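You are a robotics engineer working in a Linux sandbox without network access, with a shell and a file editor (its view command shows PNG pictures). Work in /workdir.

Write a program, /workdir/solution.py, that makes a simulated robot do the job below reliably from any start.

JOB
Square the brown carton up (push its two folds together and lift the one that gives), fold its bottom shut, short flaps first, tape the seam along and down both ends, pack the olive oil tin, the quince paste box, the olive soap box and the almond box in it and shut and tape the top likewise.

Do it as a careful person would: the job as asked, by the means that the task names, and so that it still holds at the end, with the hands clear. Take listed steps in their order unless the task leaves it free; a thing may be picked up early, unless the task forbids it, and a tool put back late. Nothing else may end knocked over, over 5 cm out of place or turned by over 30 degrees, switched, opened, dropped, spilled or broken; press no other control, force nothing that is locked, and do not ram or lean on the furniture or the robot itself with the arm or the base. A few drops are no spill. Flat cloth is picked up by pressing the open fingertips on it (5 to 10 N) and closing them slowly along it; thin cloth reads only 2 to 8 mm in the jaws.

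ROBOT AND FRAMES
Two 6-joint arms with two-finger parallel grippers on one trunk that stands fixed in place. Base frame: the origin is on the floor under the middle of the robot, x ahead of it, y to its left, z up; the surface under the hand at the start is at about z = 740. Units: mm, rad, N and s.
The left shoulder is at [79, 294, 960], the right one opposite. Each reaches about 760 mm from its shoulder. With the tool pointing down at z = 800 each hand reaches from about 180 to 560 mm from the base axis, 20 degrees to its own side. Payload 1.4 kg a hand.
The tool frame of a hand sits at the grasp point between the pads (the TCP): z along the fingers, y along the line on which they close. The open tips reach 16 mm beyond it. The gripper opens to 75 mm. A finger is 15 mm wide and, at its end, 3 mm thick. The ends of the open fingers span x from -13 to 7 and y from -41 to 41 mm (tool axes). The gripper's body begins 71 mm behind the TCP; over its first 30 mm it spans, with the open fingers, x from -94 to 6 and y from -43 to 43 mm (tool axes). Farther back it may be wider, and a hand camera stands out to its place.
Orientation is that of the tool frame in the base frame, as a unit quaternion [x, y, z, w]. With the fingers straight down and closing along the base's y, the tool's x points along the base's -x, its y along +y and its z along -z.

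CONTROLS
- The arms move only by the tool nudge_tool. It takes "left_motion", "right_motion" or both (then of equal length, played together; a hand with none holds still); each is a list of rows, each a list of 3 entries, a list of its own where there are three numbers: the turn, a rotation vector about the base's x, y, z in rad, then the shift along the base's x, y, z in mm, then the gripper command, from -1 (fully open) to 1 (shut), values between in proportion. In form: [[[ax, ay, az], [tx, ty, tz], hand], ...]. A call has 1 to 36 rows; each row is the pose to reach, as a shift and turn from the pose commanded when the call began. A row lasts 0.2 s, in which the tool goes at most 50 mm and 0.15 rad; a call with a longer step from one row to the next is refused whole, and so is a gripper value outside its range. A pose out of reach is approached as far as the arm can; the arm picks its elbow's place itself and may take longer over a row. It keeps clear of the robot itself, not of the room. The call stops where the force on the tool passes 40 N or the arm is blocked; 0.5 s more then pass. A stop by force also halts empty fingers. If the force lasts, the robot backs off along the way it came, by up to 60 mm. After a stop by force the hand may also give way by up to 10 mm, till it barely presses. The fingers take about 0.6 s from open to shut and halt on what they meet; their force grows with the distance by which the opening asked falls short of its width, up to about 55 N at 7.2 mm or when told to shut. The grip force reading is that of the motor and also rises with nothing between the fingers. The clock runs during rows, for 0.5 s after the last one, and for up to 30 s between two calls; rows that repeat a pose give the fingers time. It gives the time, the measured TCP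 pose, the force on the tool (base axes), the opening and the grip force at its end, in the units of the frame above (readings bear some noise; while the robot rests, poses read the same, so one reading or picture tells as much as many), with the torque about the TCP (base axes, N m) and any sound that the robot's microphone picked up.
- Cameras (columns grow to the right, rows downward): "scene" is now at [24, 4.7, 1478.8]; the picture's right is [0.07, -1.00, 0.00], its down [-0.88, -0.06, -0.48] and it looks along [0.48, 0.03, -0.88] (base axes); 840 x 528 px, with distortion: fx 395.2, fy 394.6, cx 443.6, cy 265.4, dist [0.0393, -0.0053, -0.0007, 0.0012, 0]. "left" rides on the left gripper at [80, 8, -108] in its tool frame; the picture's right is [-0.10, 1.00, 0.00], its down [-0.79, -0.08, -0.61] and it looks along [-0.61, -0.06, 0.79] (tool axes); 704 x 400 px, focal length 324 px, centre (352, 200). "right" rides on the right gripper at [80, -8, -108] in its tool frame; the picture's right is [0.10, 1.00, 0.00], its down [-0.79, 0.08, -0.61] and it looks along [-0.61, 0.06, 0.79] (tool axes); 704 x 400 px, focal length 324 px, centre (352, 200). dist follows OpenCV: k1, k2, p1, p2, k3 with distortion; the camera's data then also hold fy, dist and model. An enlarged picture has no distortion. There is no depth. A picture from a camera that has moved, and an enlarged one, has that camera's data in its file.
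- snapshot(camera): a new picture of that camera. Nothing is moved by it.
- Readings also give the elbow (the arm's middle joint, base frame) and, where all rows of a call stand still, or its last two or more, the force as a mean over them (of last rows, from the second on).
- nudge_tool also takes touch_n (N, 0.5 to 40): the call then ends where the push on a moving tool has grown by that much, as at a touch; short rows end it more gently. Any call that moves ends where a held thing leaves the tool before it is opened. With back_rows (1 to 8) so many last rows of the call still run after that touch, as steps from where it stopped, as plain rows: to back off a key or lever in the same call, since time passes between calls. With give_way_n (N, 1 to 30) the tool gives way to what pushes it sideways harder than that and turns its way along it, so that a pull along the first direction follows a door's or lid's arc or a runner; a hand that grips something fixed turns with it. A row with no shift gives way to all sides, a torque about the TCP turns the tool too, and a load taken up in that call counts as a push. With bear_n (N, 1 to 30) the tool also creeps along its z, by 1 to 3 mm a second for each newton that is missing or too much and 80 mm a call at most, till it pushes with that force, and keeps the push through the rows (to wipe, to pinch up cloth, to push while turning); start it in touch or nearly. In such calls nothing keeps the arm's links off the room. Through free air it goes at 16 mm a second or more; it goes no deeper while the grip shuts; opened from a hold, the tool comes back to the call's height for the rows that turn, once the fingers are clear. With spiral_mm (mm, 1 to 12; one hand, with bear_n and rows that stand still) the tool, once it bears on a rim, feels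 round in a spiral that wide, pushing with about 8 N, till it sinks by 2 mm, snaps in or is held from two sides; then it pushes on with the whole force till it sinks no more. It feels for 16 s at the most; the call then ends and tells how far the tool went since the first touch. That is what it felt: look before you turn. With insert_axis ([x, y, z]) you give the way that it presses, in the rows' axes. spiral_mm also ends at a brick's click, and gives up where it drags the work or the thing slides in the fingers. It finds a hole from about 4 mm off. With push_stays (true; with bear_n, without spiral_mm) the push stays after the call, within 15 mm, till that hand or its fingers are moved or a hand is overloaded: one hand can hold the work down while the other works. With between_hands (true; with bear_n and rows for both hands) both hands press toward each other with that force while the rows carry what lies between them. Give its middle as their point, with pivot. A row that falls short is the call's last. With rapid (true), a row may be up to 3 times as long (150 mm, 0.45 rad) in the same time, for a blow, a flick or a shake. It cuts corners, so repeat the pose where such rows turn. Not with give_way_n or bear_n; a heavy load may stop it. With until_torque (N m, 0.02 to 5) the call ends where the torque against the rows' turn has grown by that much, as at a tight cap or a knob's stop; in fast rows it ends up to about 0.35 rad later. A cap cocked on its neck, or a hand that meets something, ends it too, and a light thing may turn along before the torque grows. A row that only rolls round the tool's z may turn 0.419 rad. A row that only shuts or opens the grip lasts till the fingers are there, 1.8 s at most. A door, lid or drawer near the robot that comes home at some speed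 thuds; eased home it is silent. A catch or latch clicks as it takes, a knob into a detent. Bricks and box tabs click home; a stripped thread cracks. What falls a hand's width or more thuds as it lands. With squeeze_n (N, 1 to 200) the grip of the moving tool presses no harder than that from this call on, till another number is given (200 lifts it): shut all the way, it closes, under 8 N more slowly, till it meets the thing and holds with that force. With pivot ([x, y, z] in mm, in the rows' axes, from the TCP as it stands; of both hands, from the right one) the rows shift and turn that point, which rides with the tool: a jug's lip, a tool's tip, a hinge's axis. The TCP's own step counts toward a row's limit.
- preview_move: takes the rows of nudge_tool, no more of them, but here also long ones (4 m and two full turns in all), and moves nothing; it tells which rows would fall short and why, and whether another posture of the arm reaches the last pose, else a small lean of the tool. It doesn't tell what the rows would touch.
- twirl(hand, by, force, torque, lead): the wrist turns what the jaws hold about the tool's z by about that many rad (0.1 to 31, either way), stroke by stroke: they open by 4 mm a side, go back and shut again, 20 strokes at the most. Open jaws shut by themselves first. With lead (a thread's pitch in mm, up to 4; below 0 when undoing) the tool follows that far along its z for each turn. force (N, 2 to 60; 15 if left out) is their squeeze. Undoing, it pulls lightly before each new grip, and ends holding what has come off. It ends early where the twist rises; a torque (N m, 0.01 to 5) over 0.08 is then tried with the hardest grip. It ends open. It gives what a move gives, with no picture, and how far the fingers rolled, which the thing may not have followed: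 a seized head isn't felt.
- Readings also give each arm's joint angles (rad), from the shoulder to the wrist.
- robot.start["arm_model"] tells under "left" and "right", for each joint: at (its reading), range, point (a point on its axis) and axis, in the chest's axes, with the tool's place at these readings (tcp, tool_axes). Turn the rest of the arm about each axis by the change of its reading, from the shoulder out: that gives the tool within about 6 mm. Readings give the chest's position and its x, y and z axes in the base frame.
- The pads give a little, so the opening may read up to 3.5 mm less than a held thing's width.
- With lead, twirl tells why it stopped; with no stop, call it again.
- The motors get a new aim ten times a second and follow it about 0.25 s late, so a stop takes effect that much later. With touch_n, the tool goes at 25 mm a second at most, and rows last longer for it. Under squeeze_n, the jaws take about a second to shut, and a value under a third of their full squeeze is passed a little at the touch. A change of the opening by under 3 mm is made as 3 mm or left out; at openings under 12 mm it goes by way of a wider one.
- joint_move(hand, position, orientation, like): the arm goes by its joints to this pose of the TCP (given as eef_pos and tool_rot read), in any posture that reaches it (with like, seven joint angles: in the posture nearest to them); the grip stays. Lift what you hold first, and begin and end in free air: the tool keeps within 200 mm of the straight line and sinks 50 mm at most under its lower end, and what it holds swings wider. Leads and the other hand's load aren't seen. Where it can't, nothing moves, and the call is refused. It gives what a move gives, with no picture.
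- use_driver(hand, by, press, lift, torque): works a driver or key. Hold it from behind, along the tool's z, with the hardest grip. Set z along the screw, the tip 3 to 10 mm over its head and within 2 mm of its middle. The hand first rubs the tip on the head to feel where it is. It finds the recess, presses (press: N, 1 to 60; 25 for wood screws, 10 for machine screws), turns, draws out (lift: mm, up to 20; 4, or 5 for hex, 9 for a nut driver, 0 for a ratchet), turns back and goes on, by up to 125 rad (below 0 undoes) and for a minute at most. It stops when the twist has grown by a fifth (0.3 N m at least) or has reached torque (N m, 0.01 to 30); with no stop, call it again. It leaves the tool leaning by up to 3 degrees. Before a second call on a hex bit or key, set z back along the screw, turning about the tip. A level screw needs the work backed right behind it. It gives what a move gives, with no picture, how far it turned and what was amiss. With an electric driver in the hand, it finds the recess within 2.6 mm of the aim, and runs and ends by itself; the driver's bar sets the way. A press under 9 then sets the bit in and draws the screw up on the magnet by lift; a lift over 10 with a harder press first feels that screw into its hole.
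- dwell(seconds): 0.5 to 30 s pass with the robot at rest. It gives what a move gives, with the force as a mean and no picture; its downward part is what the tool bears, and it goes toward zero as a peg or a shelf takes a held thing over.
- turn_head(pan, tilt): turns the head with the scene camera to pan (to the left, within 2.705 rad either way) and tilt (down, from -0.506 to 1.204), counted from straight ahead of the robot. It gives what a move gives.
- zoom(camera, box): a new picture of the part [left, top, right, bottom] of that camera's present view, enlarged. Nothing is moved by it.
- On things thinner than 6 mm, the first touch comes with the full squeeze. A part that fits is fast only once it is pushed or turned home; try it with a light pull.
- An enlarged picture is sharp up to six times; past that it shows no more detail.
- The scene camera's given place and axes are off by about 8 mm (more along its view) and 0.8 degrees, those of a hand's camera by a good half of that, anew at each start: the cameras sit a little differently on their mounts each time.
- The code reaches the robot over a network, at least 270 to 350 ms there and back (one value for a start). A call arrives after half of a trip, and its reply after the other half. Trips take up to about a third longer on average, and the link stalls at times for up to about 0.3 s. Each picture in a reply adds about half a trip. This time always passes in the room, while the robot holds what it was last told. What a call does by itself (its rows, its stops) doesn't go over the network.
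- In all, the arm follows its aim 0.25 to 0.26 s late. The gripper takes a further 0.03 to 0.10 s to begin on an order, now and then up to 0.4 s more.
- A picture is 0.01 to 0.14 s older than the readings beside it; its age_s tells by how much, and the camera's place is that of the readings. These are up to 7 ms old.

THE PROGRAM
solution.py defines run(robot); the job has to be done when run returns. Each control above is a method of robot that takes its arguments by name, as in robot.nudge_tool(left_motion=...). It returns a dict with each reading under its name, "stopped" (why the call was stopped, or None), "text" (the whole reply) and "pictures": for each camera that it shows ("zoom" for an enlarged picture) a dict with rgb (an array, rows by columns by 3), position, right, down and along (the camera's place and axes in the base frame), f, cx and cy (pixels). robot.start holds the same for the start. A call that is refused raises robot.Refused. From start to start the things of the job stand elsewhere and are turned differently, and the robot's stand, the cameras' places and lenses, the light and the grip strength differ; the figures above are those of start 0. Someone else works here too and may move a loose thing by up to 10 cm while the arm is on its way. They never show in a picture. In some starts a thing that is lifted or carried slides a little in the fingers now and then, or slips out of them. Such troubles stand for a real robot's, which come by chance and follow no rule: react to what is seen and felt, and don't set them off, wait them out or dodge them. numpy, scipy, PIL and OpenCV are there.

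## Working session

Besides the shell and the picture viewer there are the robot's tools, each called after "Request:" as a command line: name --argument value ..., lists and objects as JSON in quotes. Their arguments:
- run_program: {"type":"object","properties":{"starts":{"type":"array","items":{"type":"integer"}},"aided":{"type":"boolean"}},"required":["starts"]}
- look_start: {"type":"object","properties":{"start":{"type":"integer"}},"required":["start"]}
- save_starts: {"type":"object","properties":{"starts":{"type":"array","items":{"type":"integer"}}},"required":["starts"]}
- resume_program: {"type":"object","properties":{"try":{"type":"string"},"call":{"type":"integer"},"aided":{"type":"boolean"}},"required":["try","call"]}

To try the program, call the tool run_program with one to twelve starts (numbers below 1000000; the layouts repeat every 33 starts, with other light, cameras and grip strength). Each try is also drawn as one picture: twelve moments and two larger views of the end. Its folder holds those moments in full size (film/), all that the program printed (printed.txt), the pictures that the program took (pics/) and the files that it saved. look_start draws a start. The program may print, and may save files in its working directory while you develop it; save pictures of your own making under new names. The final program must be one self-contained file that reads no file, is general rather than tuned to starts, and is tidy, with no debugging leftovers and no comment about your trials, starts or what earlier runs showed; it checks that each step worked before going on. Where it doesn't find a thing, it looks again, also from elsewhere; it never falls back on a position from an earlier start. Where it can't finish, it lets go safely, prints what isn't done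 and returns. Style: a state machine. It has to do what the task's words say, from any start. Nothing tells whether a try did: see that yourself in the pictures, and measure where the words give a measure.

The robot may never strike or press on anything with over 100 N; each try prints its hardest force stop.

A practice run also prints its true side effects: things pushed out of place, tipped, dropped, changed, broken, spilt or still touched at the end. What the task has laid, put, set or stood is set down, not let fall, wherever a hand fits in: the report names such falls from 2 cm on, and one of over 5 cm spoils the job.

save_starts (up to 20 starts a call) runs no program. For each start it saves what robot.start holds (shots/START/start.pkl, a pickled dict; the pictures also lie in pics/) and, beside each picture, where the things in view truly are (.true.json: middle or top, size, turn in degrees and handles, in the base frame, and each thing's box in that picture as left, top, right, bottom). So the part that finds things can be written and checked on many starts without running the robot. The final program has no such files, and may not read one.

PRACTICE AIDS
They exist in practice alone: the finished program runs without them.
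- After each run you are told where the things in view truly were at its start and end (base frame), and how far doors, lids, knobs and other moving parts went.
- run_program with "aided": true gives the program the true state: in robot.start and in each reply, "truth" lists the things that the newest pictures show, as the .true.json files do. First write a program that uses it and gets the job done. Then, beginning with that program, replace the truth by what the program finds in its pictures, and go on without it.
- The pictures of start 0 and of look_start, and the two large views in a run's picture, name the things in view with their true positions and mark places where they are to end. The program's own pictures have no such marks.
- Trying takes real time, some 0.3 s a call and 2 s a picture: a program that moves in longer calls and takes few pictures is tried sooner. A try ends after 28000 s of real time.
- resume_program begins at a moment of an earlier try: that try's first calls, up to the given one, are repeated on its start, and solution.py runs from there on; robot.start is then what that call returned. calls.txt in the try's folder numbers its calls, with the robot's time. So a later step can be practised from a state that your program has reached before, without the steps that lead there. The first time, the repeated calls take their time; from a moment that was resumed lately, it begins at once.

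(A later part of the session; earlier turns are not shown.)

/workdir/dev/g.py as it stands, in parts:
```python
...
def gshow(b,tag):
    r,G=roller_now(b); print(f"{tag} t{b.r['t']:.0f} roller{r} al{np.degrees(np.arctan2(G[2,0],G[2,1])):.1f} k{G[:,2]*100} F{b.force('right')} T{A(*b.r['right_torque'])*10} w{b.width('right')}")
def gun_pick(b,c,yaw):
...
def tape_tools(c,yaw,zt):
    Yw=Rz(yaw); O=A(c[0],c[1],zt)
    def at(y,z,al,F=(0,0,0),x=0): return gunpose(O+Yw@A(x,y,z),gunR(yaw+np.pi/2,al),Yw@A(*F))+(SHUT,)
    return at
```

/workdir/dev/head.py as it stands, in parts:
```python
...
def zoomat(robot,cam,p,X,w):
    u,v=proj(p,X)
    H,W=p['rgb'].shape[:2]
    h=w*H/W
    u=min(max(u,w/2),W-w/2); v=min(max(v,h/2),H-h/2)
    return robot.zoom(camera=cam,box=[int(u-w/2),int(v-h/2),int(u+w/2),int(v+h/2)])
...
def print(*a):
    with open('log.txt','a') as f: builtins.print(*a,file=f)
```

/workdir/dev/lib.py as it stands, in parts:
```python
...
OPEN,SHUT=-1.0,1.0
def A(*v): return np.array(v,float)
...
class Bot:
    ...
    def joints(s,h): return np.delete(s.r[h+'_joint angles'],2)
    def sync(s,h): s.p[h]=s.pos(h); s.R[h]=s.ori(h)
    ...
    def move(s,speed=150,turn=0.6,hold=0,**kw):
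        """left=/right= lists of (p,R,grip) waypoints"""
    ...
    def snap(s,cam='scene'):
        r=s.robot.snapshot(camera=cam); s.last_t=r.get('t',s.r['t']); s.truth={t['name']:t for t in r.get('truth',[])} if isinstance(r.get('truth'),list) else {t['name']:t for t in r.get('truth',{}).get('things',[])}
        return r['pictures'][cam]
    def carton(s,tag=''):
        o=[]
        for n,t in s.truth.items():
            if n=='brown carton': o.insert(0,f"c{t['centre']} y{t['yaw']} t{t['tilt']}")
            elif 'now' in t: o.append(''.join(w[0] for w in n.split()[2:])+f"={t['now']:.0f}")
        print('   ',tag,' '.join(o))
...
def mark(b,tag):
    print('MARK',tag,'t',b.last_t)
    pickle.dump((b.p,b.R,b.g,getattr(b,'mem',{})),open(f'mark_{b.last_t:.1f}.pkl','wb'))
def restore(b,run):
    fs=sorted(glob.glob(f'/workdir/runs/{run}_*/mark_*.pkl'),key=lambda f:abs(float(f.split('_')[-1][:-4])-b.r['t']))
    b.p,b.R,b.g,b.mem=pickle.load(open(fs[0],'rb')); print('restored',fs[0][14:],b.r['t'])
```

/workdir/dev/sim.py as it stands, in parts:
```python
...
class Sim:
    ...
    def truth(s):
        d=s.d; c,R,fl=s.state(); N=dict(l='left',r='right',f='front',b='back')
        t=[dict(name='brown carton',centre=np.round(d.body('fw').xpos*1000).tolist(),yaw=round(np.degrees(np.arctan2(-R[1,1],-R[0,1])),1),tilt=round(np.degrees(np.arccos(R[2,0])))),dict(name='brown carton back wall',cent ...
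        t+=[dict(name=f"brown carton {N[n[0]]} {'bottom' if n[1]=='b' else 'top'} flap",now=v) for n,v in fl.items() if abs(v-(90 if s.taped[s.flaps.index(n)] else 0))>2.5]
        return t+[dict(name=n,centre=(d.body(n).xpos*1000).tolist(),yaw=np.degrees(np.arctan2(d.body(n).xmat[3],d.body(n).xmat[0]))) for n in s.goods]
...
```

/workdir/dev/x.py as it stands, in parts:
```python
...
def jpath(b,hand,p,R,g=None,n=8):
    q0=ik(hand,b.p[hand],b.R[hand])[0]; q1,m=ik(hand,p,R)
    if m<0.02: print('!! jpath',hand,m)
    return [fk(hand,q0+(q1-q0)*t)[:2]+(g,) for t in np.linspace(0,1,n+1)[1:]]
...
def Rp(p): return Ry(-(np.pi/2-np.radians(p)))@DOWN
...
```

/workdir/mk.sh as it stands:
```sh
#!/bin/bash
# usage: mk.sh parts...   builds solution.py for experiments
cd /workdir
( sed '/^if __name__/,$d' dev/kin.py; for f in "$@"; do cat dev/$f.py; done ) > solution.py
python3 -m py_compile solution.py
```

View /workdir/m.png

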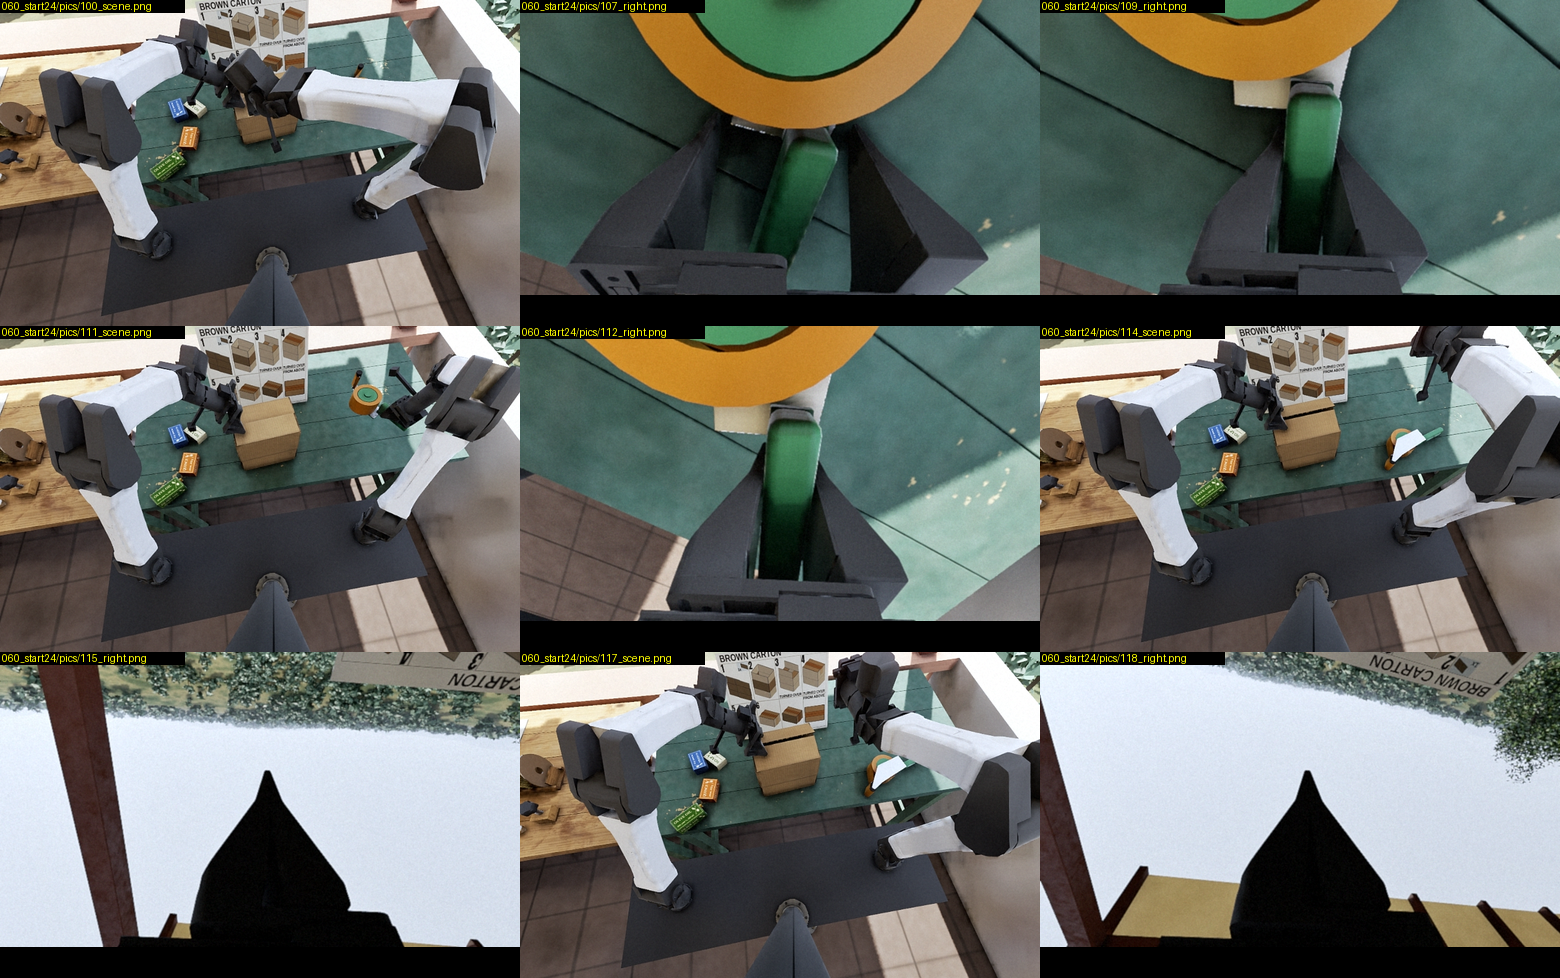

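```bash
cd /workdir; cat > dev/e2.py <<'E'
def run(robot):
    b=Bot(robot); restore(b,'058'); b.snap(); c,yaw=A(484.5,-64),np.radians(5)
    b.sync('right'); b.g['right']=SHUT
    at=tape_tools(c,yaw,918)
    for w in jpath(b,'right',*at(-330,0,70),12):
        b.move(right=w); gshow(b,'s'); print(b.r['right_grip_force'],b.joints('right')); b.snap('right')
E
./mk.sh head lib x g e2
```

```text
(no output)
```

Request:
resume_program --try "060_start24" --call 83 --aided true

```text
start 24: the program ran to its end; ended at 217 s after 25 calls; force stops 0; side effects: produce carton back bottom is still touched; produce carton front bottom is still touched; parcel gun is still touched; picture: runs/061_start24/film.png
truly, at the start (base frame, mm): brown carton middle [476.0, -173.0, 742.0], turned -91.0 degrees; olive oil tin middle [433.0, 90.0, 759.0], turned -55.0 degrees; brown carton inside top [431.0, -172.0, 818.0], turned -91.0 degrees; quince paste box middle [453.0, 250.0, 756.0], turned -12.0 degrees; olive soap box middle [578.0, 66.0, 755.0], turned 79.0 degrees; almond box middle [581.0, 227.0, 759.0], turned -165.0 degrees; brown carton left bottom flap middle [391.0, -136.0, 748.0], turned to 0.0 degrees (shut 90.0, open 0.0); brown carton front bottom flap middle [387.0, -171.0, 742.0], turned to 0.0 degrees (shut 90.0, open 0.0); brown carton left wall middle [476.0, -137.0, 748.0], turned to 2.0 degrees (shut 90.0, open 0.0); brown carton back bottom flap middle [385.0, -321.0, 751.0], turned to 0.0 degrees (shut 90.0, open 0.0); brown carton back wall middle [474.0, -322.0, 751.0], turned to 178.0 degrees (shut 90.0, open 0.0); brown carton left top flap middle [561.0, -138.0, 748.0], turned to 0.0 degrees (shut 90.0, open 0.0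); brown carton front top flap middle [565.0, -174.0, 742.0], turned to 0.0 degrees (shut 90.0, open 0.0); brown carton back top flap middle [563.0, -323.0, 751.0], turned to 0.0 degrees (shut 90.0, open 0.0); green tape gun middle [520.0, -512.0, 769.0], turned 15.0 degrees
truly, at the end (base frame, mm): brown carton middle [408.0, -68.0, 866.0], turned -85.0 degrees; olive oil tin middle [346.0, 324.0, 759.0], turned -56.0 degrees; brown carton inside top [484.0, -60.0, 911.0], turned -85.0 degrees; quince paste box middle [453.0, 250.0, 756.0], turned -12.0 degrees; olive soap box middle [601.0, 222.0, 755.0], turned 41.0 degrees; almond box middle [595.0, 291.0, 759.0], turned -165.0 degrees; brown carton left bottom flap middle [476.0, 10.0, 910.0], turned to 94.4 degrees (shut 90.0, open 0.0); brown carton left wall middle [474.0, 48.0, 866.0], turned to 87.4 degrees (shut 90.0, open 0.0); green tape gun middle [523.0, -402.0, 1084.0], turned -106.0 degrees; brown carton front bottom flap middle [446.0, -64.0, 920.0], turned to 86.2 degrees (shut 90.0, open 0.0); brown carton back bottom flap middle [523.0, -63.0, 917.0], turned to 90.4 degrees (shut 90.0, open 0.0); brown carton back wall middle [561.0, -60.0, 866.0], turned to 92.6 degrees (shut 90.0, open 0.0); brown carton left top flap middle [474.0, 48.0, 782.0], turned to 0.0 degrees (shut 90.0, open 0.0); brown carton right bottom flap middle [493.0, -137.0, 911.0], turned to 94.0 degrees (shut 90.0, open 0.0); brown carton front top flap middle [408.0, -68.0, 778.0], turned to 0.5 degrees (shut 90.0, open 0.0); brown carton right wall middle [495.0, -175.0, 866.0], turned to 87.4 degrees (shut 90.0, open 0.0)
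truly, parts that move: brown carton left bottom flap turns from 90 (shut) to 0 (open) degrees: 0 at the start, 0 to 94.6 on the way, 94.4 at the end; brown carton front bottom flap turns from 90 (shut) to 0 (open) degrees: 0 at the start, 0 to 86.2 on the way, 86.2 at the end; brown carton left wall turns from 90 (shut) to 0 (open) degrees: 2 at the start, 2 to 87.4 on the way, 87.4 at the end; brown carton back bottom flap turns from 90 (shut) to 0 (open) degrees: 0 at the start, 0 to 90.4 on the way, 90.4 at the end; brown carton back wall turns from 90 (shut) to 0 (open) degrees: 178 at the start, 92.6 to 178 on the way, 92.6 at the end; brown carton left top flap turns from 90 (shut) to 0 (open) degrees: 0 at the start, 0 to 0 on the way, 0 at the end; brown carton front top flap turns from 90 (shut) to 0 (open) degrees: 0 at the start, 0 to 0.5 on the way, 0.5 at the end; brown carton back top flap turns from 90 (shut) to 0 (open) degrees: 0 at the start, 0 to 0 on the way, 0 at the end
```

```bash
cd /workdir; ./lg 30; ./pm 12 4 390 right
```

```text
/workdir/runs/061_start24
restored 058_start24/mark_172.8.pkl 193.4
s t195 roller[ 664.3 -430.5  894.9] al179.4 k[  9.2 -10.9 -99. ] F[ 0.8 -1.  -4.1] T[-3.1  1.7 -1.1] w21.8
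55.9 [-0.6  0.7  1.4  0.9  1.4  1.8]
s t197 roller[ 646.7 -377.5  914.2] al173.3 k[ 21.6 -19.1 -95.8] F[-1.3  0.8 -5.3] T[-3.6  1.4 -0.8] w21.8
56.0 [-0.6  0.6  1.4  0.8  1.3  1.6]
s t199 roller[ 622.8 -334.4  928.9] al165.9 k[ 35.6 -24.8 -90.1] F[ 4.7 -2.3 -3.5] T[-3.3  1.4 -0.3] w21.8
55.7 [-0.5  0.6  1.4  0.8  1.3  1.4]
s t201 roller[ 592.8 -300.   932.4] al156.7 k[ 48.5 -27.6 -83. ] F[ 6.6 -4.7 -4. ] T[-4.   0.3 -0.9] w21.8
55.9 [-0.5  0.5  1.4  0.7  1.3  1.2]
s t203 roller[ 561.9 -280.   929.8] al147.5 k[ 60.8 -27.6 -74.4] F[ 3.  -3.1 -3.2] T[-3.3 -0.3 -0.7] w21.8
56.0 [-0.5  0.5  1.4  0.7  1.3  1. ]
s t205 roller[ 534.3 -273.2  922.3] al137.5 k[ 71.6 -25.9 -64.8] F[ 3.5 -1.1 -3.8] T[-2.2 -1.2  0. ] w21.8
55.6 [-0.4  0.4  1.4  0.6  1.3  0.7]
s t207 roller[ 511.2 -277.1  913.1] al127.2 k[ 80.6 -21.6 -55.1] F[-0.7  0.4 -5.3] T[-1.9 -1.6 -0.1] w21.8
56.3 [-0.4  0.4  1.5  0.6  1.3  0.5]
s t209 roller[ 497.9 -290.8  907.5] al116.8 k[ 87.8 -16.  -45. ] F[ 2.7 -1.4 -3.5] T[-1.  -1.  -0.9] w21.8
56.2 [-0.3  0.3  1.5  0.5  1.3  0.3]
s t211 roller[ 491.7 -311.9  905.6] al105.6 k[ 93.1  -9.5 -35.2] F[ 6.5 -1.6 -1. ] T[ 0.3 -0.9  0.1] w21.8
56.0 [-0.3  0.2  1.5  0.4  1.3  0.1]
s t212 roller[ 493.  -339.9  910.7] al94.2 k[ 96.4  -2.9 -26.5] F[ 2.9 -1.6 -0.7] T[ 0.9 -0.9 -0.3] w21.8
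56.2 [-0.3  0.2  1.6  0.4  1.4 -0. ]
s t214 roller[ 503.4 -367.8  925.8] al82.2 k[ 98.4   4.  -17.3] F[ 2.4 -1.4 -4.2] T[ 1.7 -1.4  0.1] w21.8
55.7 [-0.2  0.1  1.6  0.3  1.4 -0.2]
s t216 roller[ 516.3 -394.9  953.2] al70.1 k[99.1 10.1 -9. ] F[ 4.  -1.4 -0.4] T[ 2.  -0.2 -0.4] w21.8
56.2 [-0.2 -0.   1.7  0.2  1.4 -0.4]
```

View /workdir/m.png

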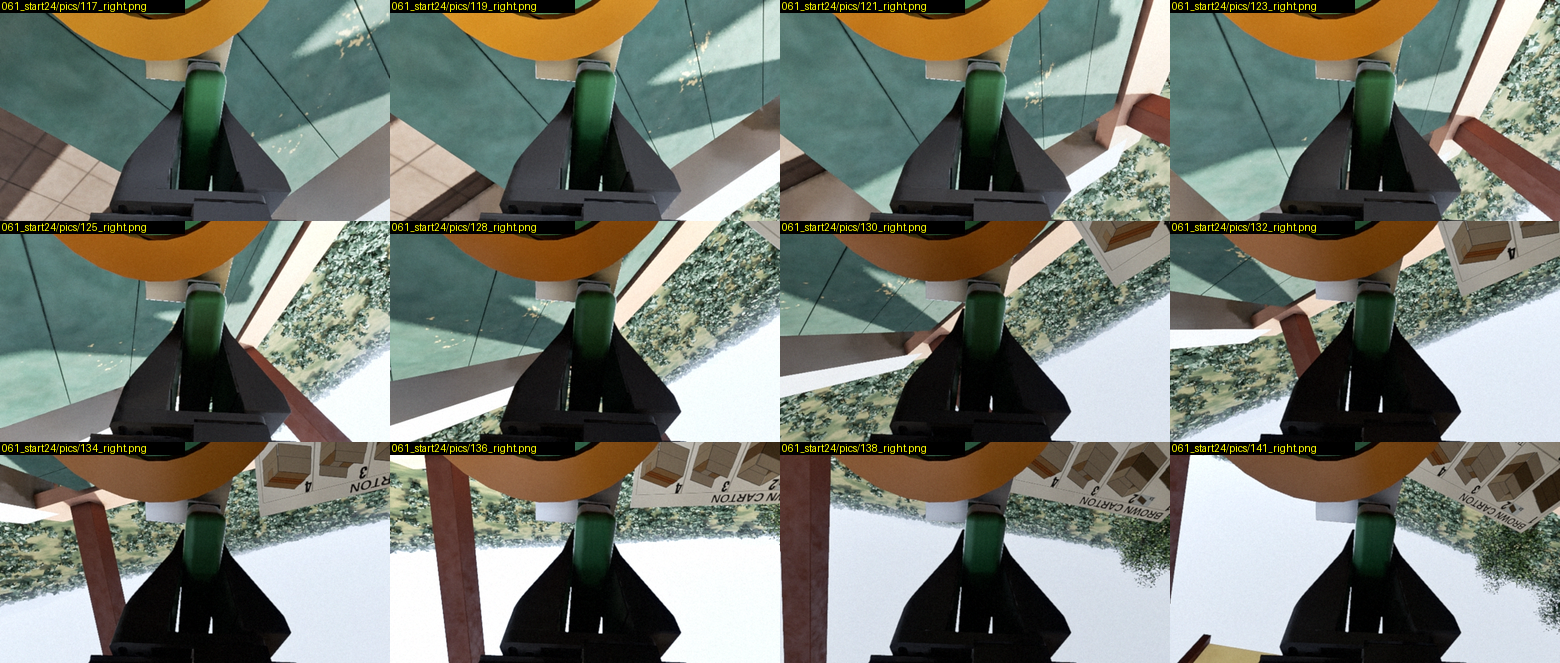

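```bash
cd /workdir; tail -3 runs/061_start24/calls.txt; cat > dev/e2.py <<'E'
def look(b,tag,X):
    gshow(b,tag); p=b.snap(); b.carton(); print({k:v for k,v in b.truth.items() if 'tape' in k}); zoomat(b.robot,'scene',p,X,240)
def run(robot):
    b=Bot(robot); restore(b,'058'); b.snap(); c,yaw=A(484.5,-64),np.radians(5)
    at=tape_tools(c,yaw,918); X0=A(484,-100,900)
    b.p['right'],b.R['right'],b.g['right']=at(-330,0,70)
    b.move(right=at(-165,-55,80),hold=2); look(b,'before',X0); mark(b,'gun')
    b.move(right=at(-126,-55,80),speed=40,hold=2); look(b,'near',X0)
    b.move(right=at(-126,-55,80,(0,4,0)),speed=40,hold=2); look(b,'wall',X0)
    b.move(right=at(-126,-20,80,(0,4,0)),speed=40,hold=2); look(b,'up',X0)
    b.move(right=[at(-126,0,75,(0,4,0)),at(-120,10,70,(0,4,-4)),at(-100,12,62,(0,3,-8))],speed=40,hold=2); look(b,'over',X0)
    b.move(right=[at(-50,12,58,(0,3,-8))],speed=40,hold=2); look(b,'top',X0)
E
./mk.sh head lib x g e2
```

```text
106 214.6 s snapshot
107 216.1 s nudge_tool
108 216.4 s snapshot
```

Request:
resume_program --try "061_start24" --call 108 --aided true

```text
start 24: the program ran to its end; ended at 239 s after 19 calls; force stops 0; side effects: produce carton back bottom is still touched; produce carton front bottom is still touched; parcel gun is still touched; picture: runs/062_start24/film.png
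truly, at the start (base frame, mm): brown carton middle [476.0, -173.0, 742.0], turned -91.0 degrees; olive oil tin middle [433.0, 90.0, 759.0], turned -55.0 degrees; brown carton inside top [431.0, -172.0, 818.0], turned -91.0 degrees; quince paste box middle [453.0, 250.0, 756.0], turned -12.0 degrees; olive soap box middle [578.0, 66.0, 755.0], turned 79.0 degrees; almond box middle [581.0, 227.0, 759.0], turned -165.0 degrees; brown carton left bottom flap middle [391.0, -136.0, 748.0], turned to 0.0 degrees (shut 90.0, open 0.0); brown carton front bottom flap middle [387.0, -171.0, 742.0], turned to 0.0 degrees (shut 90.0, open 0.0); brown carton left wall middle [476.0, -137.0, 748.0], turned to 2.0 degrees (shut 90.0, open 0.0); brown carton back bottom flap middle [385.0, -321.0, 751.0], turned to 0.0 degrees (shut 90.0, open 0.0); brown carton back wall middle [474.0, -322.0, 751.0], turned to 178.0 degrees (shut 90.0, open 0.0); brown carton left top flap middle [561.0, -138.0, 748.0], turned to 0.0 degrees (shut 90.0, open 0.0); brown carton front top flap middle [565.0, -174.0, 742.0], turned to 0.0 degrees (shut 90.0, open 0.0); brown carton back top flap middle [563.0, -323.0, 751.0], turned to 0.0 degrees (shut 90.0, open 0.0); green tape gun middle [520.0, -512.0, 769.0], turned 15.0 degrees
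truly, at the end (base frame, mm): brown carton middle [408.0, -68.0, 866.0], turned -85.0 degrees; olive oil tin middle [346.0, 324.0, 759.0], turned -56.0 degrees; brown carton inside top [484.0, -60.0, 911.0], turned -85.0 degrees; quince paste box middle [453.0, 250.0, 756.0], turned -12.0 degrees; olive soap box middle [601.0, 222.0, 755.0], turned 41.0 degrees; almond box middle [595.0, 291.0, 759.0], turned -165.0 degrees; brown carton left bottom flap middle [476.0, 10.0, 910.0], turned to 94.4 degrees (shut 90.0, open 0.0); brown carton left wall middle [474.0, 48.0, 866.0], turned to 87.4 degrees (shut 90.0, open 0.0); green tape gun middle [493.0, -73.0, 1080.0], turned -96.0 degrees; brown carton front bottom flap middle [446.0, -64.0, 917.0], turned to 90.4 degrees (shut 90.0, open 0.0); brown carton back bottom flap middle [523.0, -63.0, 917.0], turned to 90.4 degrees (shut 90.0, open 0.0); brown carton back wall middle [561.0, -60.0, 866.0], turned to 92.6 degrees (shut 90.0, open 0.0); brown carton left top flap middle [474.0, 48.0, 782.0], turned to 0.0 degrees (shut 90.0, open 0.0); brown carton right bottom flap middle [493.0, -137.0, 911.0], turned to 94.0 degrees (shut 90.0, open 0.0); brown carton front top flap middle [408.0, -68.0, 778.0], turned to 0.5 degrees (shut 90.0, open 0.0); brown carton right wall middle [495.0, -175.0, 866.0], turned to 87.4 degrees (shut 90.0, open 0.0)
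truly, parts that move: brown carton left bottom flap turns from 90 (shut) to 0 (open) degrees: 0 at the start, 0 to 94.5 on the way, 94.4 at the end; brown carton front bottom flap turns from 90 (shut) to 0 (open) degrees: 0 at the start, 0 to 90.4 on the way, 90.4 at the end; brown carton left wall turns from 90 (shut) to 0 (open) degrees: 2 at the start, 2 to 87.4 on the way, 87.4 at the end; brown carton back bottom flap turns from 90 (shut) to 0 (open) degrees: 0 at the start, 0 to 90.4 on the way, 90.4 at the end; brown carton back wall turns from 90 (shut) to 0 (open) degrees: 178 at the start, 92.6 to 178 on the way, 92.6 at the end; brown carton left top flap turns from 90 (shut) to 0 (open) degrees: 0 at the start, 0 to 0 on the way, 0 at the end; brown carton front top flap turns from 90 (shut) to 0 (open) degrees: 0 at the start, 0 to 0.5 on the way, 0.5 at the end; brown carton back top flap turns from 90 (shut) to 0 (open) degrees: 0 at the start, 0 to 0 on the way, 0 at the end
```

```bash
cd /workdir; ./lg 30; ./pm 6 3 520 zoom
```

```text
/workdir/runs/062_start24
restored 058_start24/mark_172.8.pkl 216.4
before t219 roller[ 501.3 -227.6  898.3] al80.4 k[98.8 12.8 -8.3] F[ 1.5  0.3 -2.2] T[ 1.7 -0.2  0.3] w21.8
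     c[408.0, -68.0, 866.0] y-85.0 t90 lbf=94 lw=87 fbf=86 bbf=90 bw=93 ltf=0 rbf=94 ftf=0 rw=87
{'green tape gun': {'name': 'green tape gun', 'centre': [509.0, -259.0, 1027.0], 'size': [307.0, 125.0, 58.0], 'yaw': -122.0, 'tilt': 83, 'foot_top_z': [864.0, 1190.0], 'handles': [[516.0, -227.0, 1117.0]]}}
MARK gun t 219.2
near t222 roller[ 494.2 -191.6  895.5] al80.3 k[98.9 12.4 -8.6] F[-2.9 -1.3 -6. ] T[ 1.4 -0.2  0.4] w21.8
     c[408.0, -68.0, 866.0] y-85.0 t90 lbf=94 lw=87 fbf=86 bbf=90 bw=93 ltf=0 rbf=94 ftf=0 rw=87
{'green tape gun': {'name': 'green tape gun', 'centre': [502.0, -224.0, 1025.0], 'size': [307.0, 125.0, 58.0], 'yaw': -122.0, 'tilt': 83, 'foot_top_z': [861.0, 1188.0], 'handles': [[509.0, -192.0, 1114.0]]}}
wall t225 roller[ 494.5 -181.8  898.1] al81.6 k[98.7 14.2 -8.1] F[-2.6 -4.  -5.5] T[-4.7 -1.   0.2] w21.8
     c[408.0, -68.0, 866.0] y-85.0 t90 lbf=94 lw=87 fbf=86 bbf=90 bw=93 ltf=0 rbf=94 ftf=0 rw=87
{'green tape gun': {'name': 'green tape gun', 'centre': [503.0, -220.0, 1026.0], 'size': [307.0, 125.0, 58.0], 'yaw': -123.0, 'tilt': 83, 'foot_top_z': [863.0, 1188.0], 'handles': [[509.0, -189.0, 1116.0]]}}
up t228 roller[ 497.8 -180.5  932.6] al81.7 k[98.7 14.3 -7.1] F[-2.4 -3.6 -6.8] T[-4.3 -1.6  0.3] w21.8
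     c[408.0, -67.0, 867.0] y-84.0 t90 lbf=94 lw=87 fbf=86 bbf=90 bw=93 ltf=0 rbf=94 ftf=0 rw=87
{'green tape gun': {'name': 'green tape gun', 'centre': [505.0, -219.0, 1061.0], 'size': [307.0, 125.0, 58.0], 'yaw': -121.0, 'tilt': 84, 'foot_top_z': [898.0, 1223.0], 'handles': [[511.0, -189.0, 1151.0]]}}
over t234 roller[ 485.6 -130.1  946.1] al67.6 k[ 98.   16.1 -11.7] F[-1.6 -1.9 -0.8] T[ 0.2  0.5 -0.1] w21.8
     c[408.0, -68.0, 866.0] y-85.0 t90 lbf=94 lw=87 fbf=90 bbf=90 bw=93 ltf=0 rbf=94 ftf=0 rw=87
{'green tape gun': {'name': 'green tape gun', 'centre': [495.0, -132.0, 1081.0], 'size': [307.0, 125.0, 58.0], 'yaw': -100.0, 'tilt': 82, 'foot_top_z': [913.0, 1249.0], 'handles': [[499.0, -80.0, 1160.0]]}}
  >> ['heard: rip']
top t238 roller[485.4 -80.1 945.4] al63.4 k[ 98.2  15.6 -11. ] F[-2.6 -3.9 -2.3] T[-0.9 -0.1  0.3] w21.8
     c[408.0, -68.0, 866.0] y-85.0 t90 lbf=94 lw=87 fbf=90 bbf=90 bw=93 ltf=0 rbf=94 ftf=0 rw=87
{'green tape gun': {'name': 'green tape gun', 'centre': [493.0, -73.0, 1080.0], 'size': [307.0, 125.0, 58.0], 'yaw': -96.0, 'tilt': 82, 'foot_top_z': [912.0, 1247.0], 'handles': [[494.0, -15.0, 1155.0]]}}
```

View /workdir/m.png

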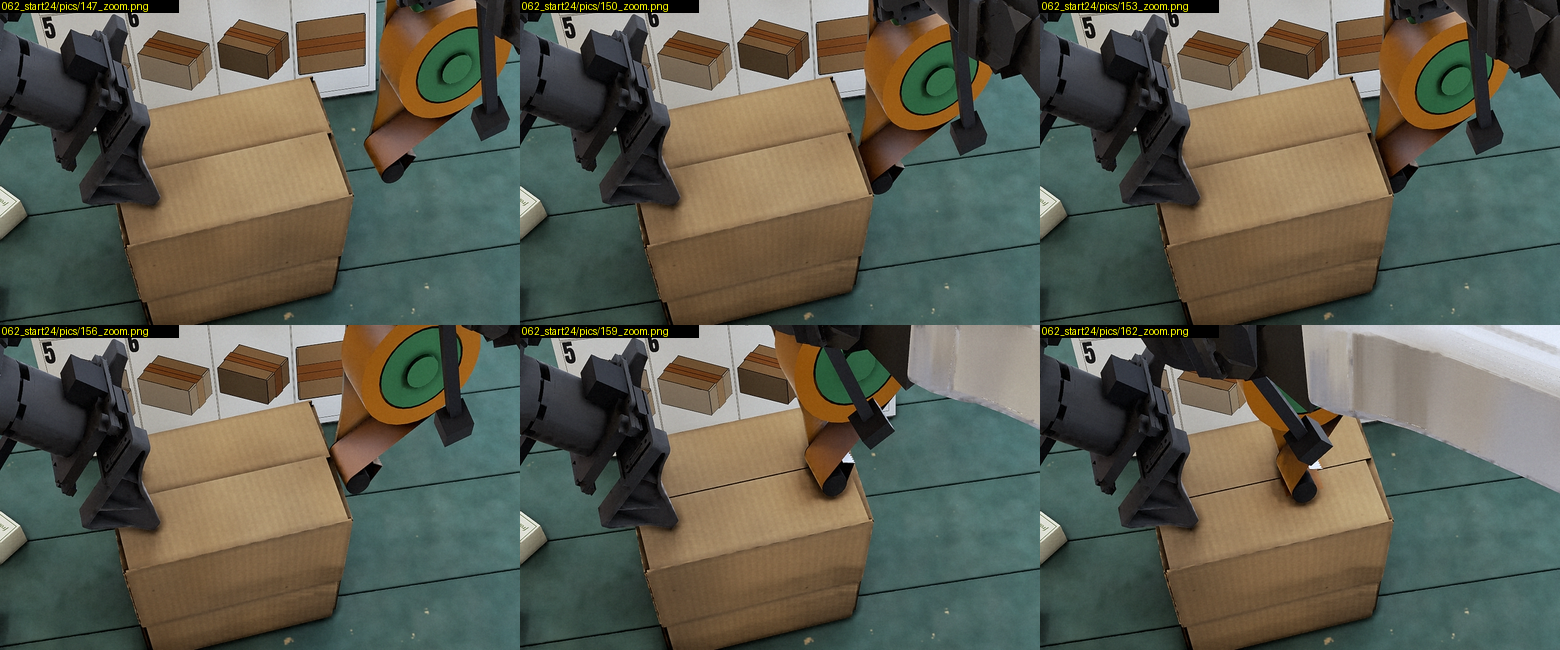

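View /workdir/runs/062_start24/film.png

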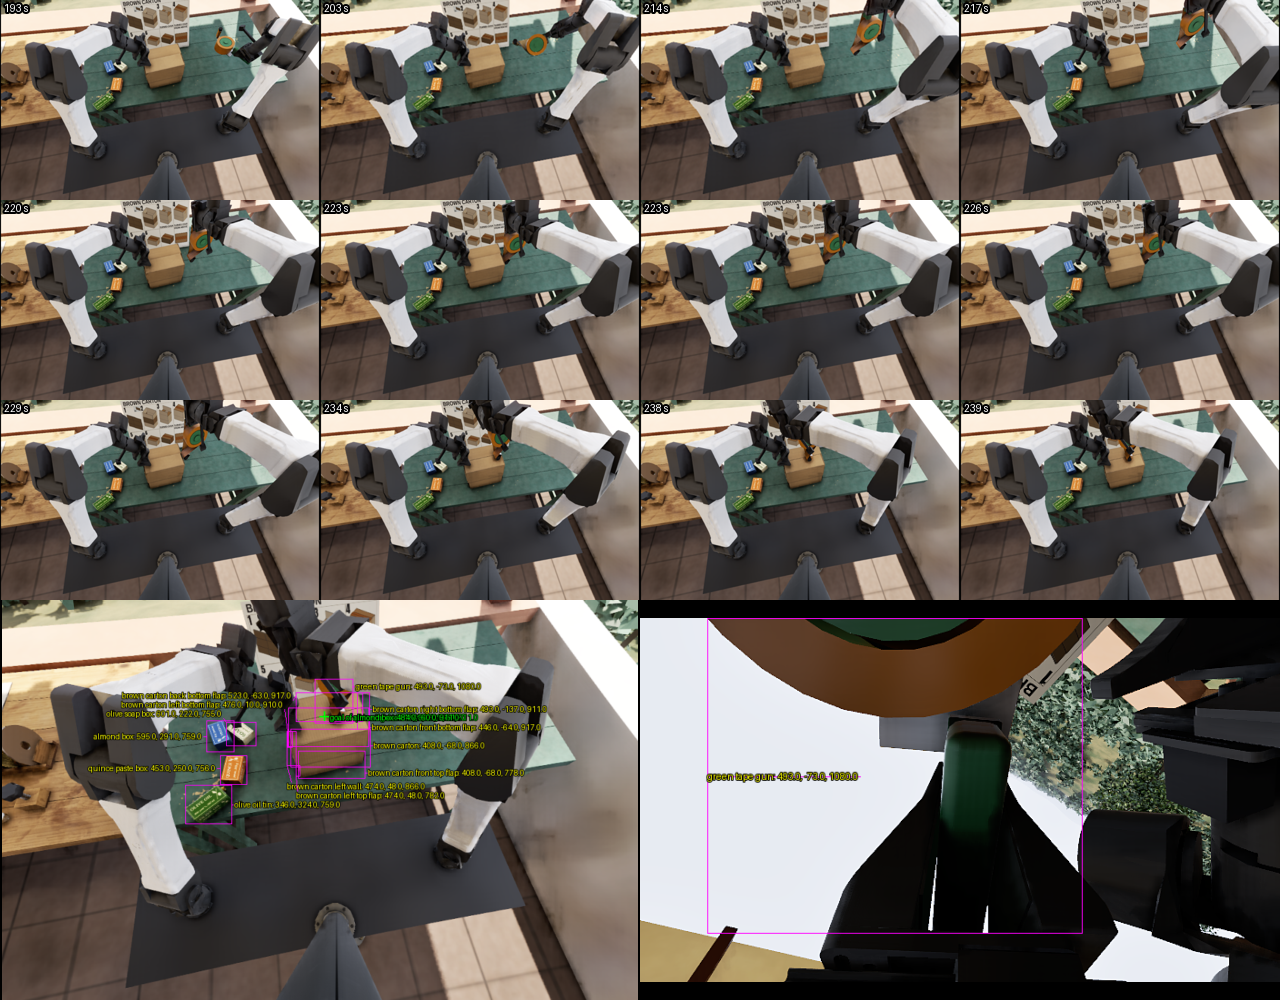

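```bash
cd /workdir; python3 - <<'P'
from PIL import Image
a=[Image.open(f'runs/062_start24/pics/{n}_zoom.png') for n in (147,153,159,162)]
print(a[0].size)
M=Image.new('RGB',(1600,1400))
for i,im in enumerate(a):
    W,H=im.size
    x0=[0.6,0.55,0.45,0.4][i]
    M.paste(im.crop((int(W*x0),int(H*0.15),int(W*(x0+0.33)),int(H*0.61))).resize((800,700),Image.BICUBIC),(i%2*800,i//2*700))
M.save('m.png')
P
```

```text
(840, 526)
```

View /workdir/m.png

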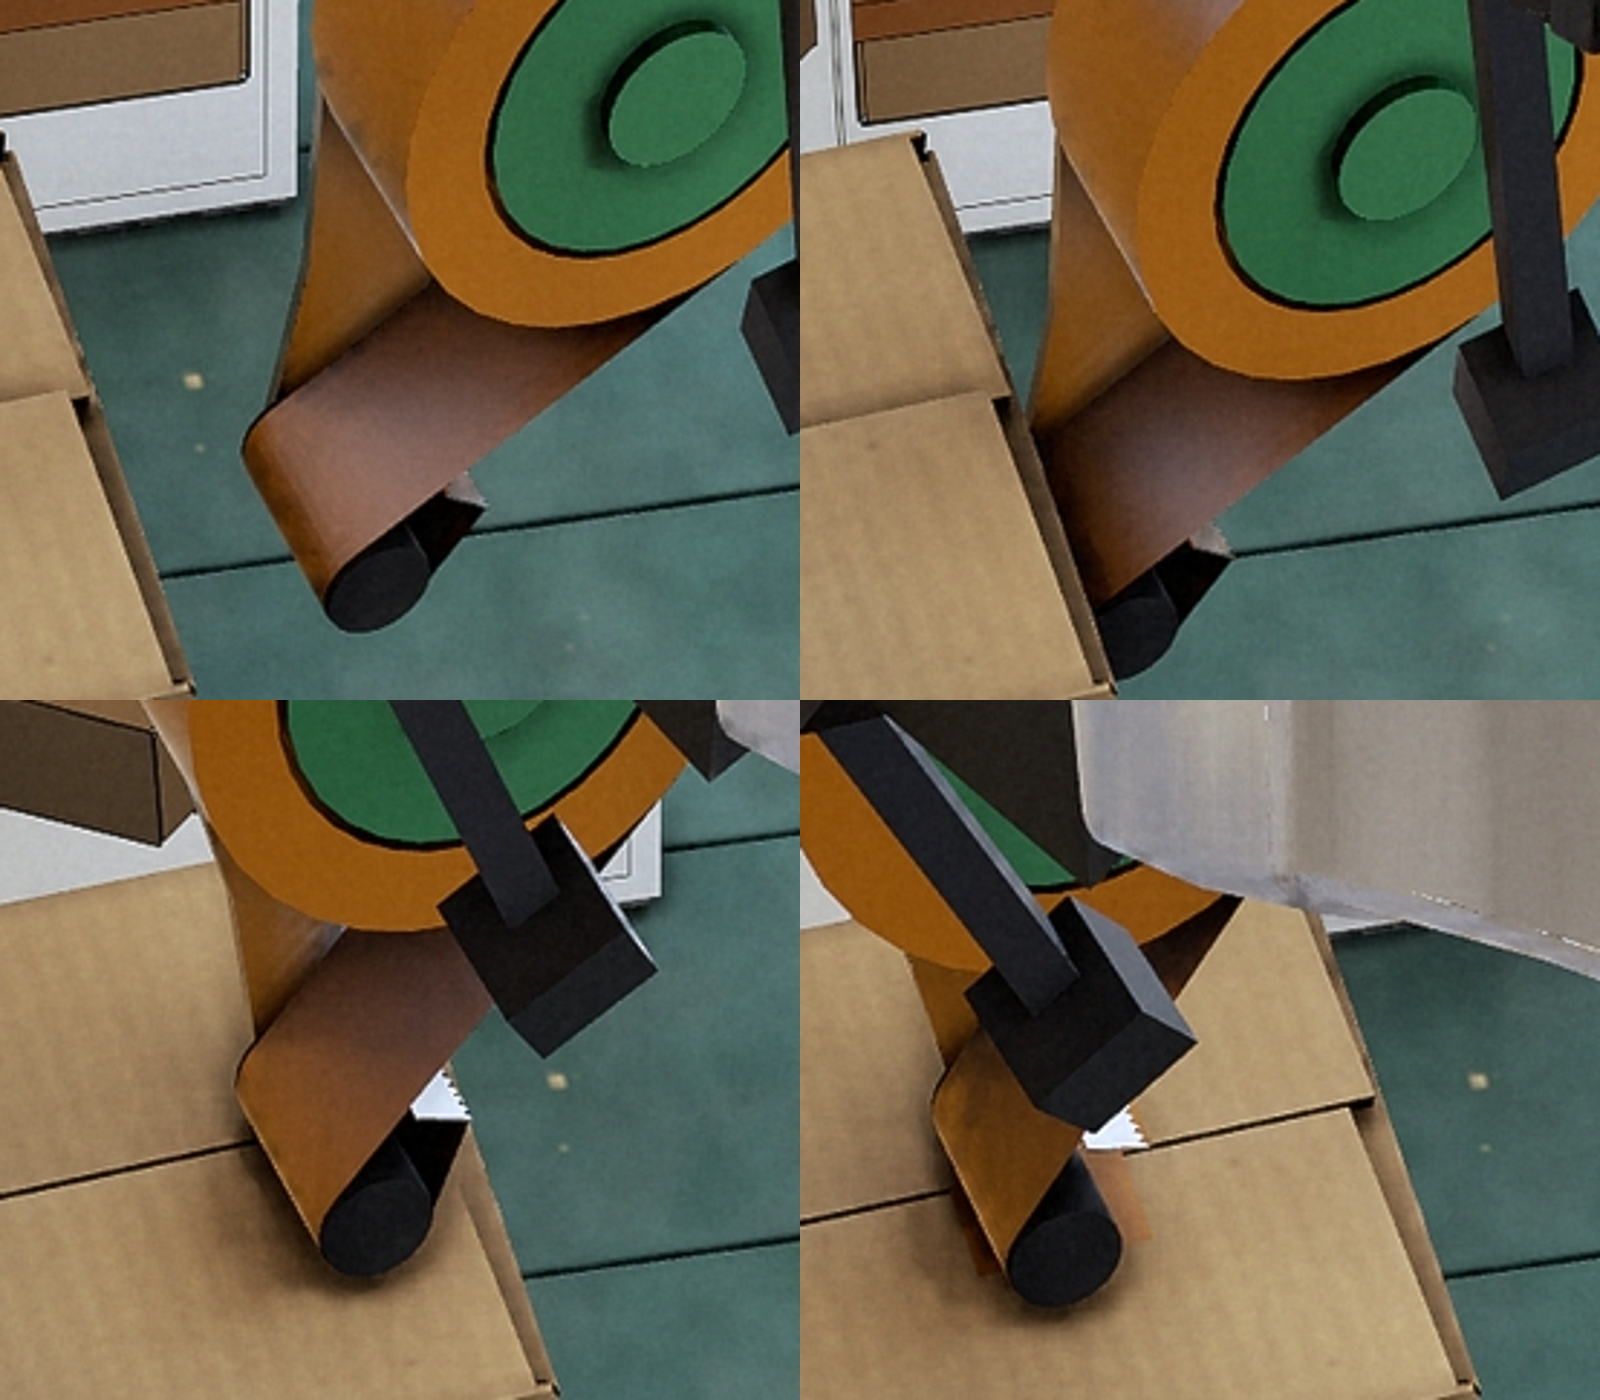

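```bash
cd /workdir; cat > dev/e2.py <<'E'
def look(b,tag,X):
    gshow(b,tag); p=b.snap(); b.carton(); g=b.truth.get('green tape gun'); print('    gun',g and [g[k] for k in ('centre','yaw','tilt','foot_top_z','handles')]); zoomat(b.robot,'scene',p,X,200)
def run(robot):
    b=Bot(robot); restore(b,'058'); b.snap(); c,yaw=A(484.5,-64),np.radians(5)
    b.move(right=jpath(b,'right',A(380,-330,1050),Rp(60)))
    gun_pick(b,A(520,-512),np.radians(15))
    at=tape_tools(c,yaw,918); X0=A(484,-120,900)
    b.move(right=jpath(b,'right',*at(-330,0,70),12),turn=0.35,hold=2); gshow(b,'swung')
    b.move(right=at(-165,-55,80),hold=2); look(b,'before',X0); mark(b,'gun')
    b.move(right=at(-126,-55,80),speed=40,hold=2); look(b,'near',X0)
    b.move(right=at(-126,-55,80,(0,4,0)),speed=40,hold=2); look(b,'wall',X0)
    b.move(right=at(-126,-55,80,(0,8,0)),speed=40,hold=2); look(b,'wall',X0)
    b.move(right=at(-126,-20,80,(0,8,0)),speed=40,hold=2); look(b,'up',X0)
    b.move(right=[at(-126,0,75,(0,7,0)),at(-120,10,70,(0,6,-6)),at(-100,12,62,(0,3,-8))],speed=40,hold=2); look(b,'over',X0)
    b.move(right=[at(-50,12,58,(0,3,-8))],speed=40,hold=2); look(b,'top',X0)
E
./mk.sh head lib x g e2
```

```text
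(no output)
```

Request:
resume_program --try "058_start24" --call 71 --aided true

```text
start 24: the program ran to its end; ended at 230 s after 35 calls; force stops 0; side effects: produce carton back bottom is still touched; produce carton front bottom is still touched; parcel gun is still touched; picture: runs/063_start24/film.png
truly, at the start (base frame, mm): brown carton middle [476.0, -173.0, 742.0], turned -91.0 degrees; olive oil tin middle [433.0, 90.0, 759.0], turned -55.0 degrees; brown carton inside top [431.0, -172.0, 818.0], turned -91.0 degrees; quince paste box middle [453.0, 250.0, 756.0], turned -12.0 degrees; olive soap box middle [578.0, 66.0, 755.0], turned 79.0 degrees; almond box middle [581.0, 227.0, 759.0], turned -165.0 degrees; brown carton left bottom flap middle [391.0, -136.0, 748.0], turned to 0.0 degrees (shut 90.0, open 0.0); brown carton front bottom flap middle [387.0, -171.0, 742.0], turned to 0.0 degrees (shut 90.0, open 0.0); brown carton left wall middle [476.0, -137.0, 748.0], turned to 2.0 degrees (shut 90.0, open 0.0); brown carton back bottom flap middle [385.0, -321.0, 751.0], turned to 0.0 degrees (shut 90.0, open 0.0); brown carton back wall middle [474.0, -322.0, 751.0], turned to 178.0 degrees (shut 90.0, open 0.0); brown carton left top flap middle [561.0, -138.0, 748.0], turned to 0.0 degrees (shut 90.0, open 0.0); brown carton front top flap middle [565.0, -174.0, 742.0], turned to 0.0 degrees (shut 90.0, open 0.0); brown carton back top flap middle [563.0, -323.0, 751.0], turned to 0.0 degrees (shut 90.0, open 0.0); green tape gun middle [520.0, -512.0, 769.0], turned 15.0 degrees
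truly, at the end (base frame, mm): brown carton middle [407.0, -12.0, 866.0], turned -86.0 degrees; olive oil tin middle [346.0, 324.0, 759.0], turned -56.0 degrees; brown carton inside top [483.0, -7.0, 911.0], turned -86.0 degrees; quince paste box middle [453.0, 250.0, 756.0], turned -12.0 degrees; olive soap box middle [601.0, 222.0, 755.0], turned 41.0 degrees; almond box middle [595.0, 291.0, 759.0], turned -165.0 degrees; brown carton front bottom flap middle [445.0, -10.0, 920.0], turned to 85.8 degrees (shut 90.0, open 0.0); brown carton left bottom flap middle [477.0, 63.0, 910.0], turned to 94.4 degrees (shut 90.0, open 0.0); brown carton back bottom flap middle [522.0, -11.0, 917.0], turned to 90.4 degrees (shut 90.0, open 0.0); green tape gun middle [477.0, -109.0, 1030.0], turned -96.0 degrees; brown carton left wall middle [476.0, 101.0, 866.0], turned to 87.4 degrees (shut 90.0, open 0.0); brown carton right bottom flap middle [490.0, -84.0, 911.0], turned to 94.0 degrees (shut 90.0, open 0.0); brown carton back wall middle [560.0, -8.0, 866.0], turned to 92.6 degrees (shut 90.0, open 0.0); brown carton right wall middle [491.0, -122.0, 866.0], turned to 87.4 degrees (shut 90.0, open 0.0); brown carton left top flap middle [476.0, 101.0, 782.0], turned to 0.0 degrees (shut 90.0, open 0.0); brown carton front top flap middle [407.0, -12.0, 778.0], turned to 0.4 degrees (shut 90.0, open 0.0)
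truly, parts that move: brown carton left bottom flap turns from 90 (shut) to 0 (open) degrees: 0 at the start, 0 to 94.6 on the way, 94.4 at the end; brown carton front bottom flap turns from 90 (shut) to 0 (open) degrees: 0 at the start, 0 to 86.2 on the way, 85.8 at the end; brown carton left wall turns from 90 (shut) to 0 (open) degrees: 2 at the start, 2 to 87.4 on the way, 87.4 at the end; brown carton back bottom flap turns from 90 (shut) to 0 (open) degrees: 0 at the start, 0 to 90.4 on the way, 90.4 at the end; brown carton back wall turns from 90 (shut) to 0 (open) degrees: 178 at the start, 92.6 to 178 on the way, 92.6 at the end; brown carton left top flap turns from 90 (shut) to 0 (open) degrees: 0 at the start, 0 to 0 on the way, 0 at the end; brown carton front top flap turns from 90 (shut) to 0 (open) degrees: 0 at the start, 0 to 0.5 on the way, 0.4 at the end; brown carton back top flap turns from 90 (shut) to 0 (open) degrees: 0 at the start, 0 to 0 on the way, 0 at the end
```

```bash
cd /workdir; ./lg 34; ./pm 6 3 520 zoom
```

```text
/workdir/runs/063_start24
restored 058_start24/mark_172.8.pkl 173.1
misalign 0.22 (array([-0.7,  0.9,  1.5,  0.6,  1.3,  2. ]), np.float64(0.05092119058220401))
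[ 485.7 -534.7  763. ]
at t187 r p[ 485.7 -533.7  761. ] e[6.5 2.1 9.4] a[-0.7  0.6 -0.3] F[0.5 1.2 0.7] w74.9
shut t190 r p[ 485.6 -538.   761.4] e[ 6.4 -2.2  9.8] a[-1.5  0.3 -0.5] F[-0.5  0.6  0.5] w21.8
up t193 r p[ 488.4 -534.6  859.9] e[-12.1   1.7 -25.8] a[-0.4  6.6 -0.7] F[-0.6  0.2 -5.9] w21.8
up t193 roller[ 665.8 -485.5  860.8] al84.2 k[  -2.6   -1.  -100. ] F[-0.6  0.2 -5.9] T[-2.2  2.2 -0.3] w21.8
{'name': 'green tape gun', 'centre': [528.0, -496.0, 864.0], 'size': [307.0, 125.0, 58.0], 'yaw': 26.0, 'tilt': 2, 'foot_top_z': [830.0, 898.0], 'handles': [[451.0, -553.0, 867.0]]}
swung t206 roller[ 522.5 -390.3  922.9] al71.0 k[99.6  8.8  1.1] F[ 2.9 -1.  -3.1] T[ 1.7  0.2 -0.2] w21.8
before t208 roller[ 510.3 -222.4  878. ] al80.6 k[99.4 10.1  3.3] F[-0.4  0.  -1.8] T[1.3 0.5 0.7] w21.8
     c[408.0, -68.0, 866.0] y-85.0 t90 lbf=94 lw=87 fbf=86 bbf=90 bw=93 ltf=0 rbf=94 ftf=0 rw=87
    gun [[502.0, -256.0, 1006.0], -84.0, 90, [846.0, 1167.0], [[499.0, -226.0, 1097.0]]]
MARK gun t 208.0
near t211 roller[ 501.5 -186.8  869.3] al80.4 k[99.5  9.8  1.7] F[-3.1 -1.6 -4.9] T[ 1.2 -0.1  0.5] w21.8
     c[408.0, -68.0, 866.0] y-85.0 t90 lbf=94 lw=87 fbf=86 bbf=90 bw=93 rbf=94 ltf=0 rw=87 ftf=0
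    gun [[495.0, -221.0, 998.0], -90.0, 89, [836.0, 1159.0], [[494.0, -190.0, 1088.0]]]
wall t214 roller[ 501.5 -180.7  870. ] al81.2 k[99.4 10.7  2. ] F[-2.  -4.4 -5.2] T[-5.1 -0.9 -0.2] w21.8
     c[408.0, -68.0, 866.0] y-85.0 t90 lbf=94 lw=87 fbf=86 bbf=90 bw=93 rbf=94 ltf=0 rw=87 ftf=0
    gun [[496.0, -220.0, 998.0], -90.0, 89, [837.0, 1159.0], [[494.0, -190.0, 1088.0]]]
wall t217 roller[ 499.9 -152.   873. ] al85.1 k[98.9 14.6  2.8] F[-2.2 -5.8 -4.8] T[-8.2 -1.  -0.3] w21.8
     c[407.0, -39.0, 866.0] y-85.0 t90 lbf=94 fbf=86 bbf=90 lw=87 bw=93 rbf=94 ltf=0 ftf=0 rw=87
    gun [[496.0, -201.0, 998.0], -86.0, 90, [840.0, 1156.0], [[493.0, -177.0, 1090.0]]]
  >> ['heard: rip']
up t220 roller[ 499.8 -152.2  896.4] al84.8 k[98.9 14.6  1.2] F[-0.6 -5.3 -7.7] T[-8. -1.  0.] w21.8
     c[407.0, -39.0, 866.0] y-85.0 t90 lbf=94 fbf=86 bbf=90 lw=87 bw=93 rbf=94 ltf=0 ftf=0 rw=87
    gun [[498.0, -200.0, 1021.0], -99.0, 89, [862.0, 1180.0], [[496.0, -176.0, 1113.0]]]
  >> ['heard: rip, snap']
over t225 roller[ 475.  -155.4  896.6] al63.5 k[98.9 11.8 -9.2] F[-1.3 -4.8 -3.6] T[-1.9 -0.8  0.7] w21.8
     c[407.0, -39.0, 866.0] y-85.0 t90 lbf=94 fbf=86 bbf=90 lw=87 bw=93 rbf=94 ltf=0 ftf=0 rw=87
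    gun [[481.0, -151.0, 1031.0], -97.0, 83, [863.0, 1198.0], [[483.0, -93.0, 1106.0]]]
top t229 roller[ 471.4 -129.9  897.7] al55.9 k[99.2  7.7 -9.8] F[-2.9 -8.2 -4.8] T[-4.4 -0.8  0.1] w21.8
     c[407.0, -12.0, 866.0] y-86.0 t90 fbf=86 lbf=94 bbf=90 lw=87 rbf=94 bw=93 rw=87 ltf=0 ftf=0
    gun [[477.0, -109.0, 1030.0], -96.0, 83, [866.0, 1194.0], [[481.0, -41.0, 1097.0]]]
```

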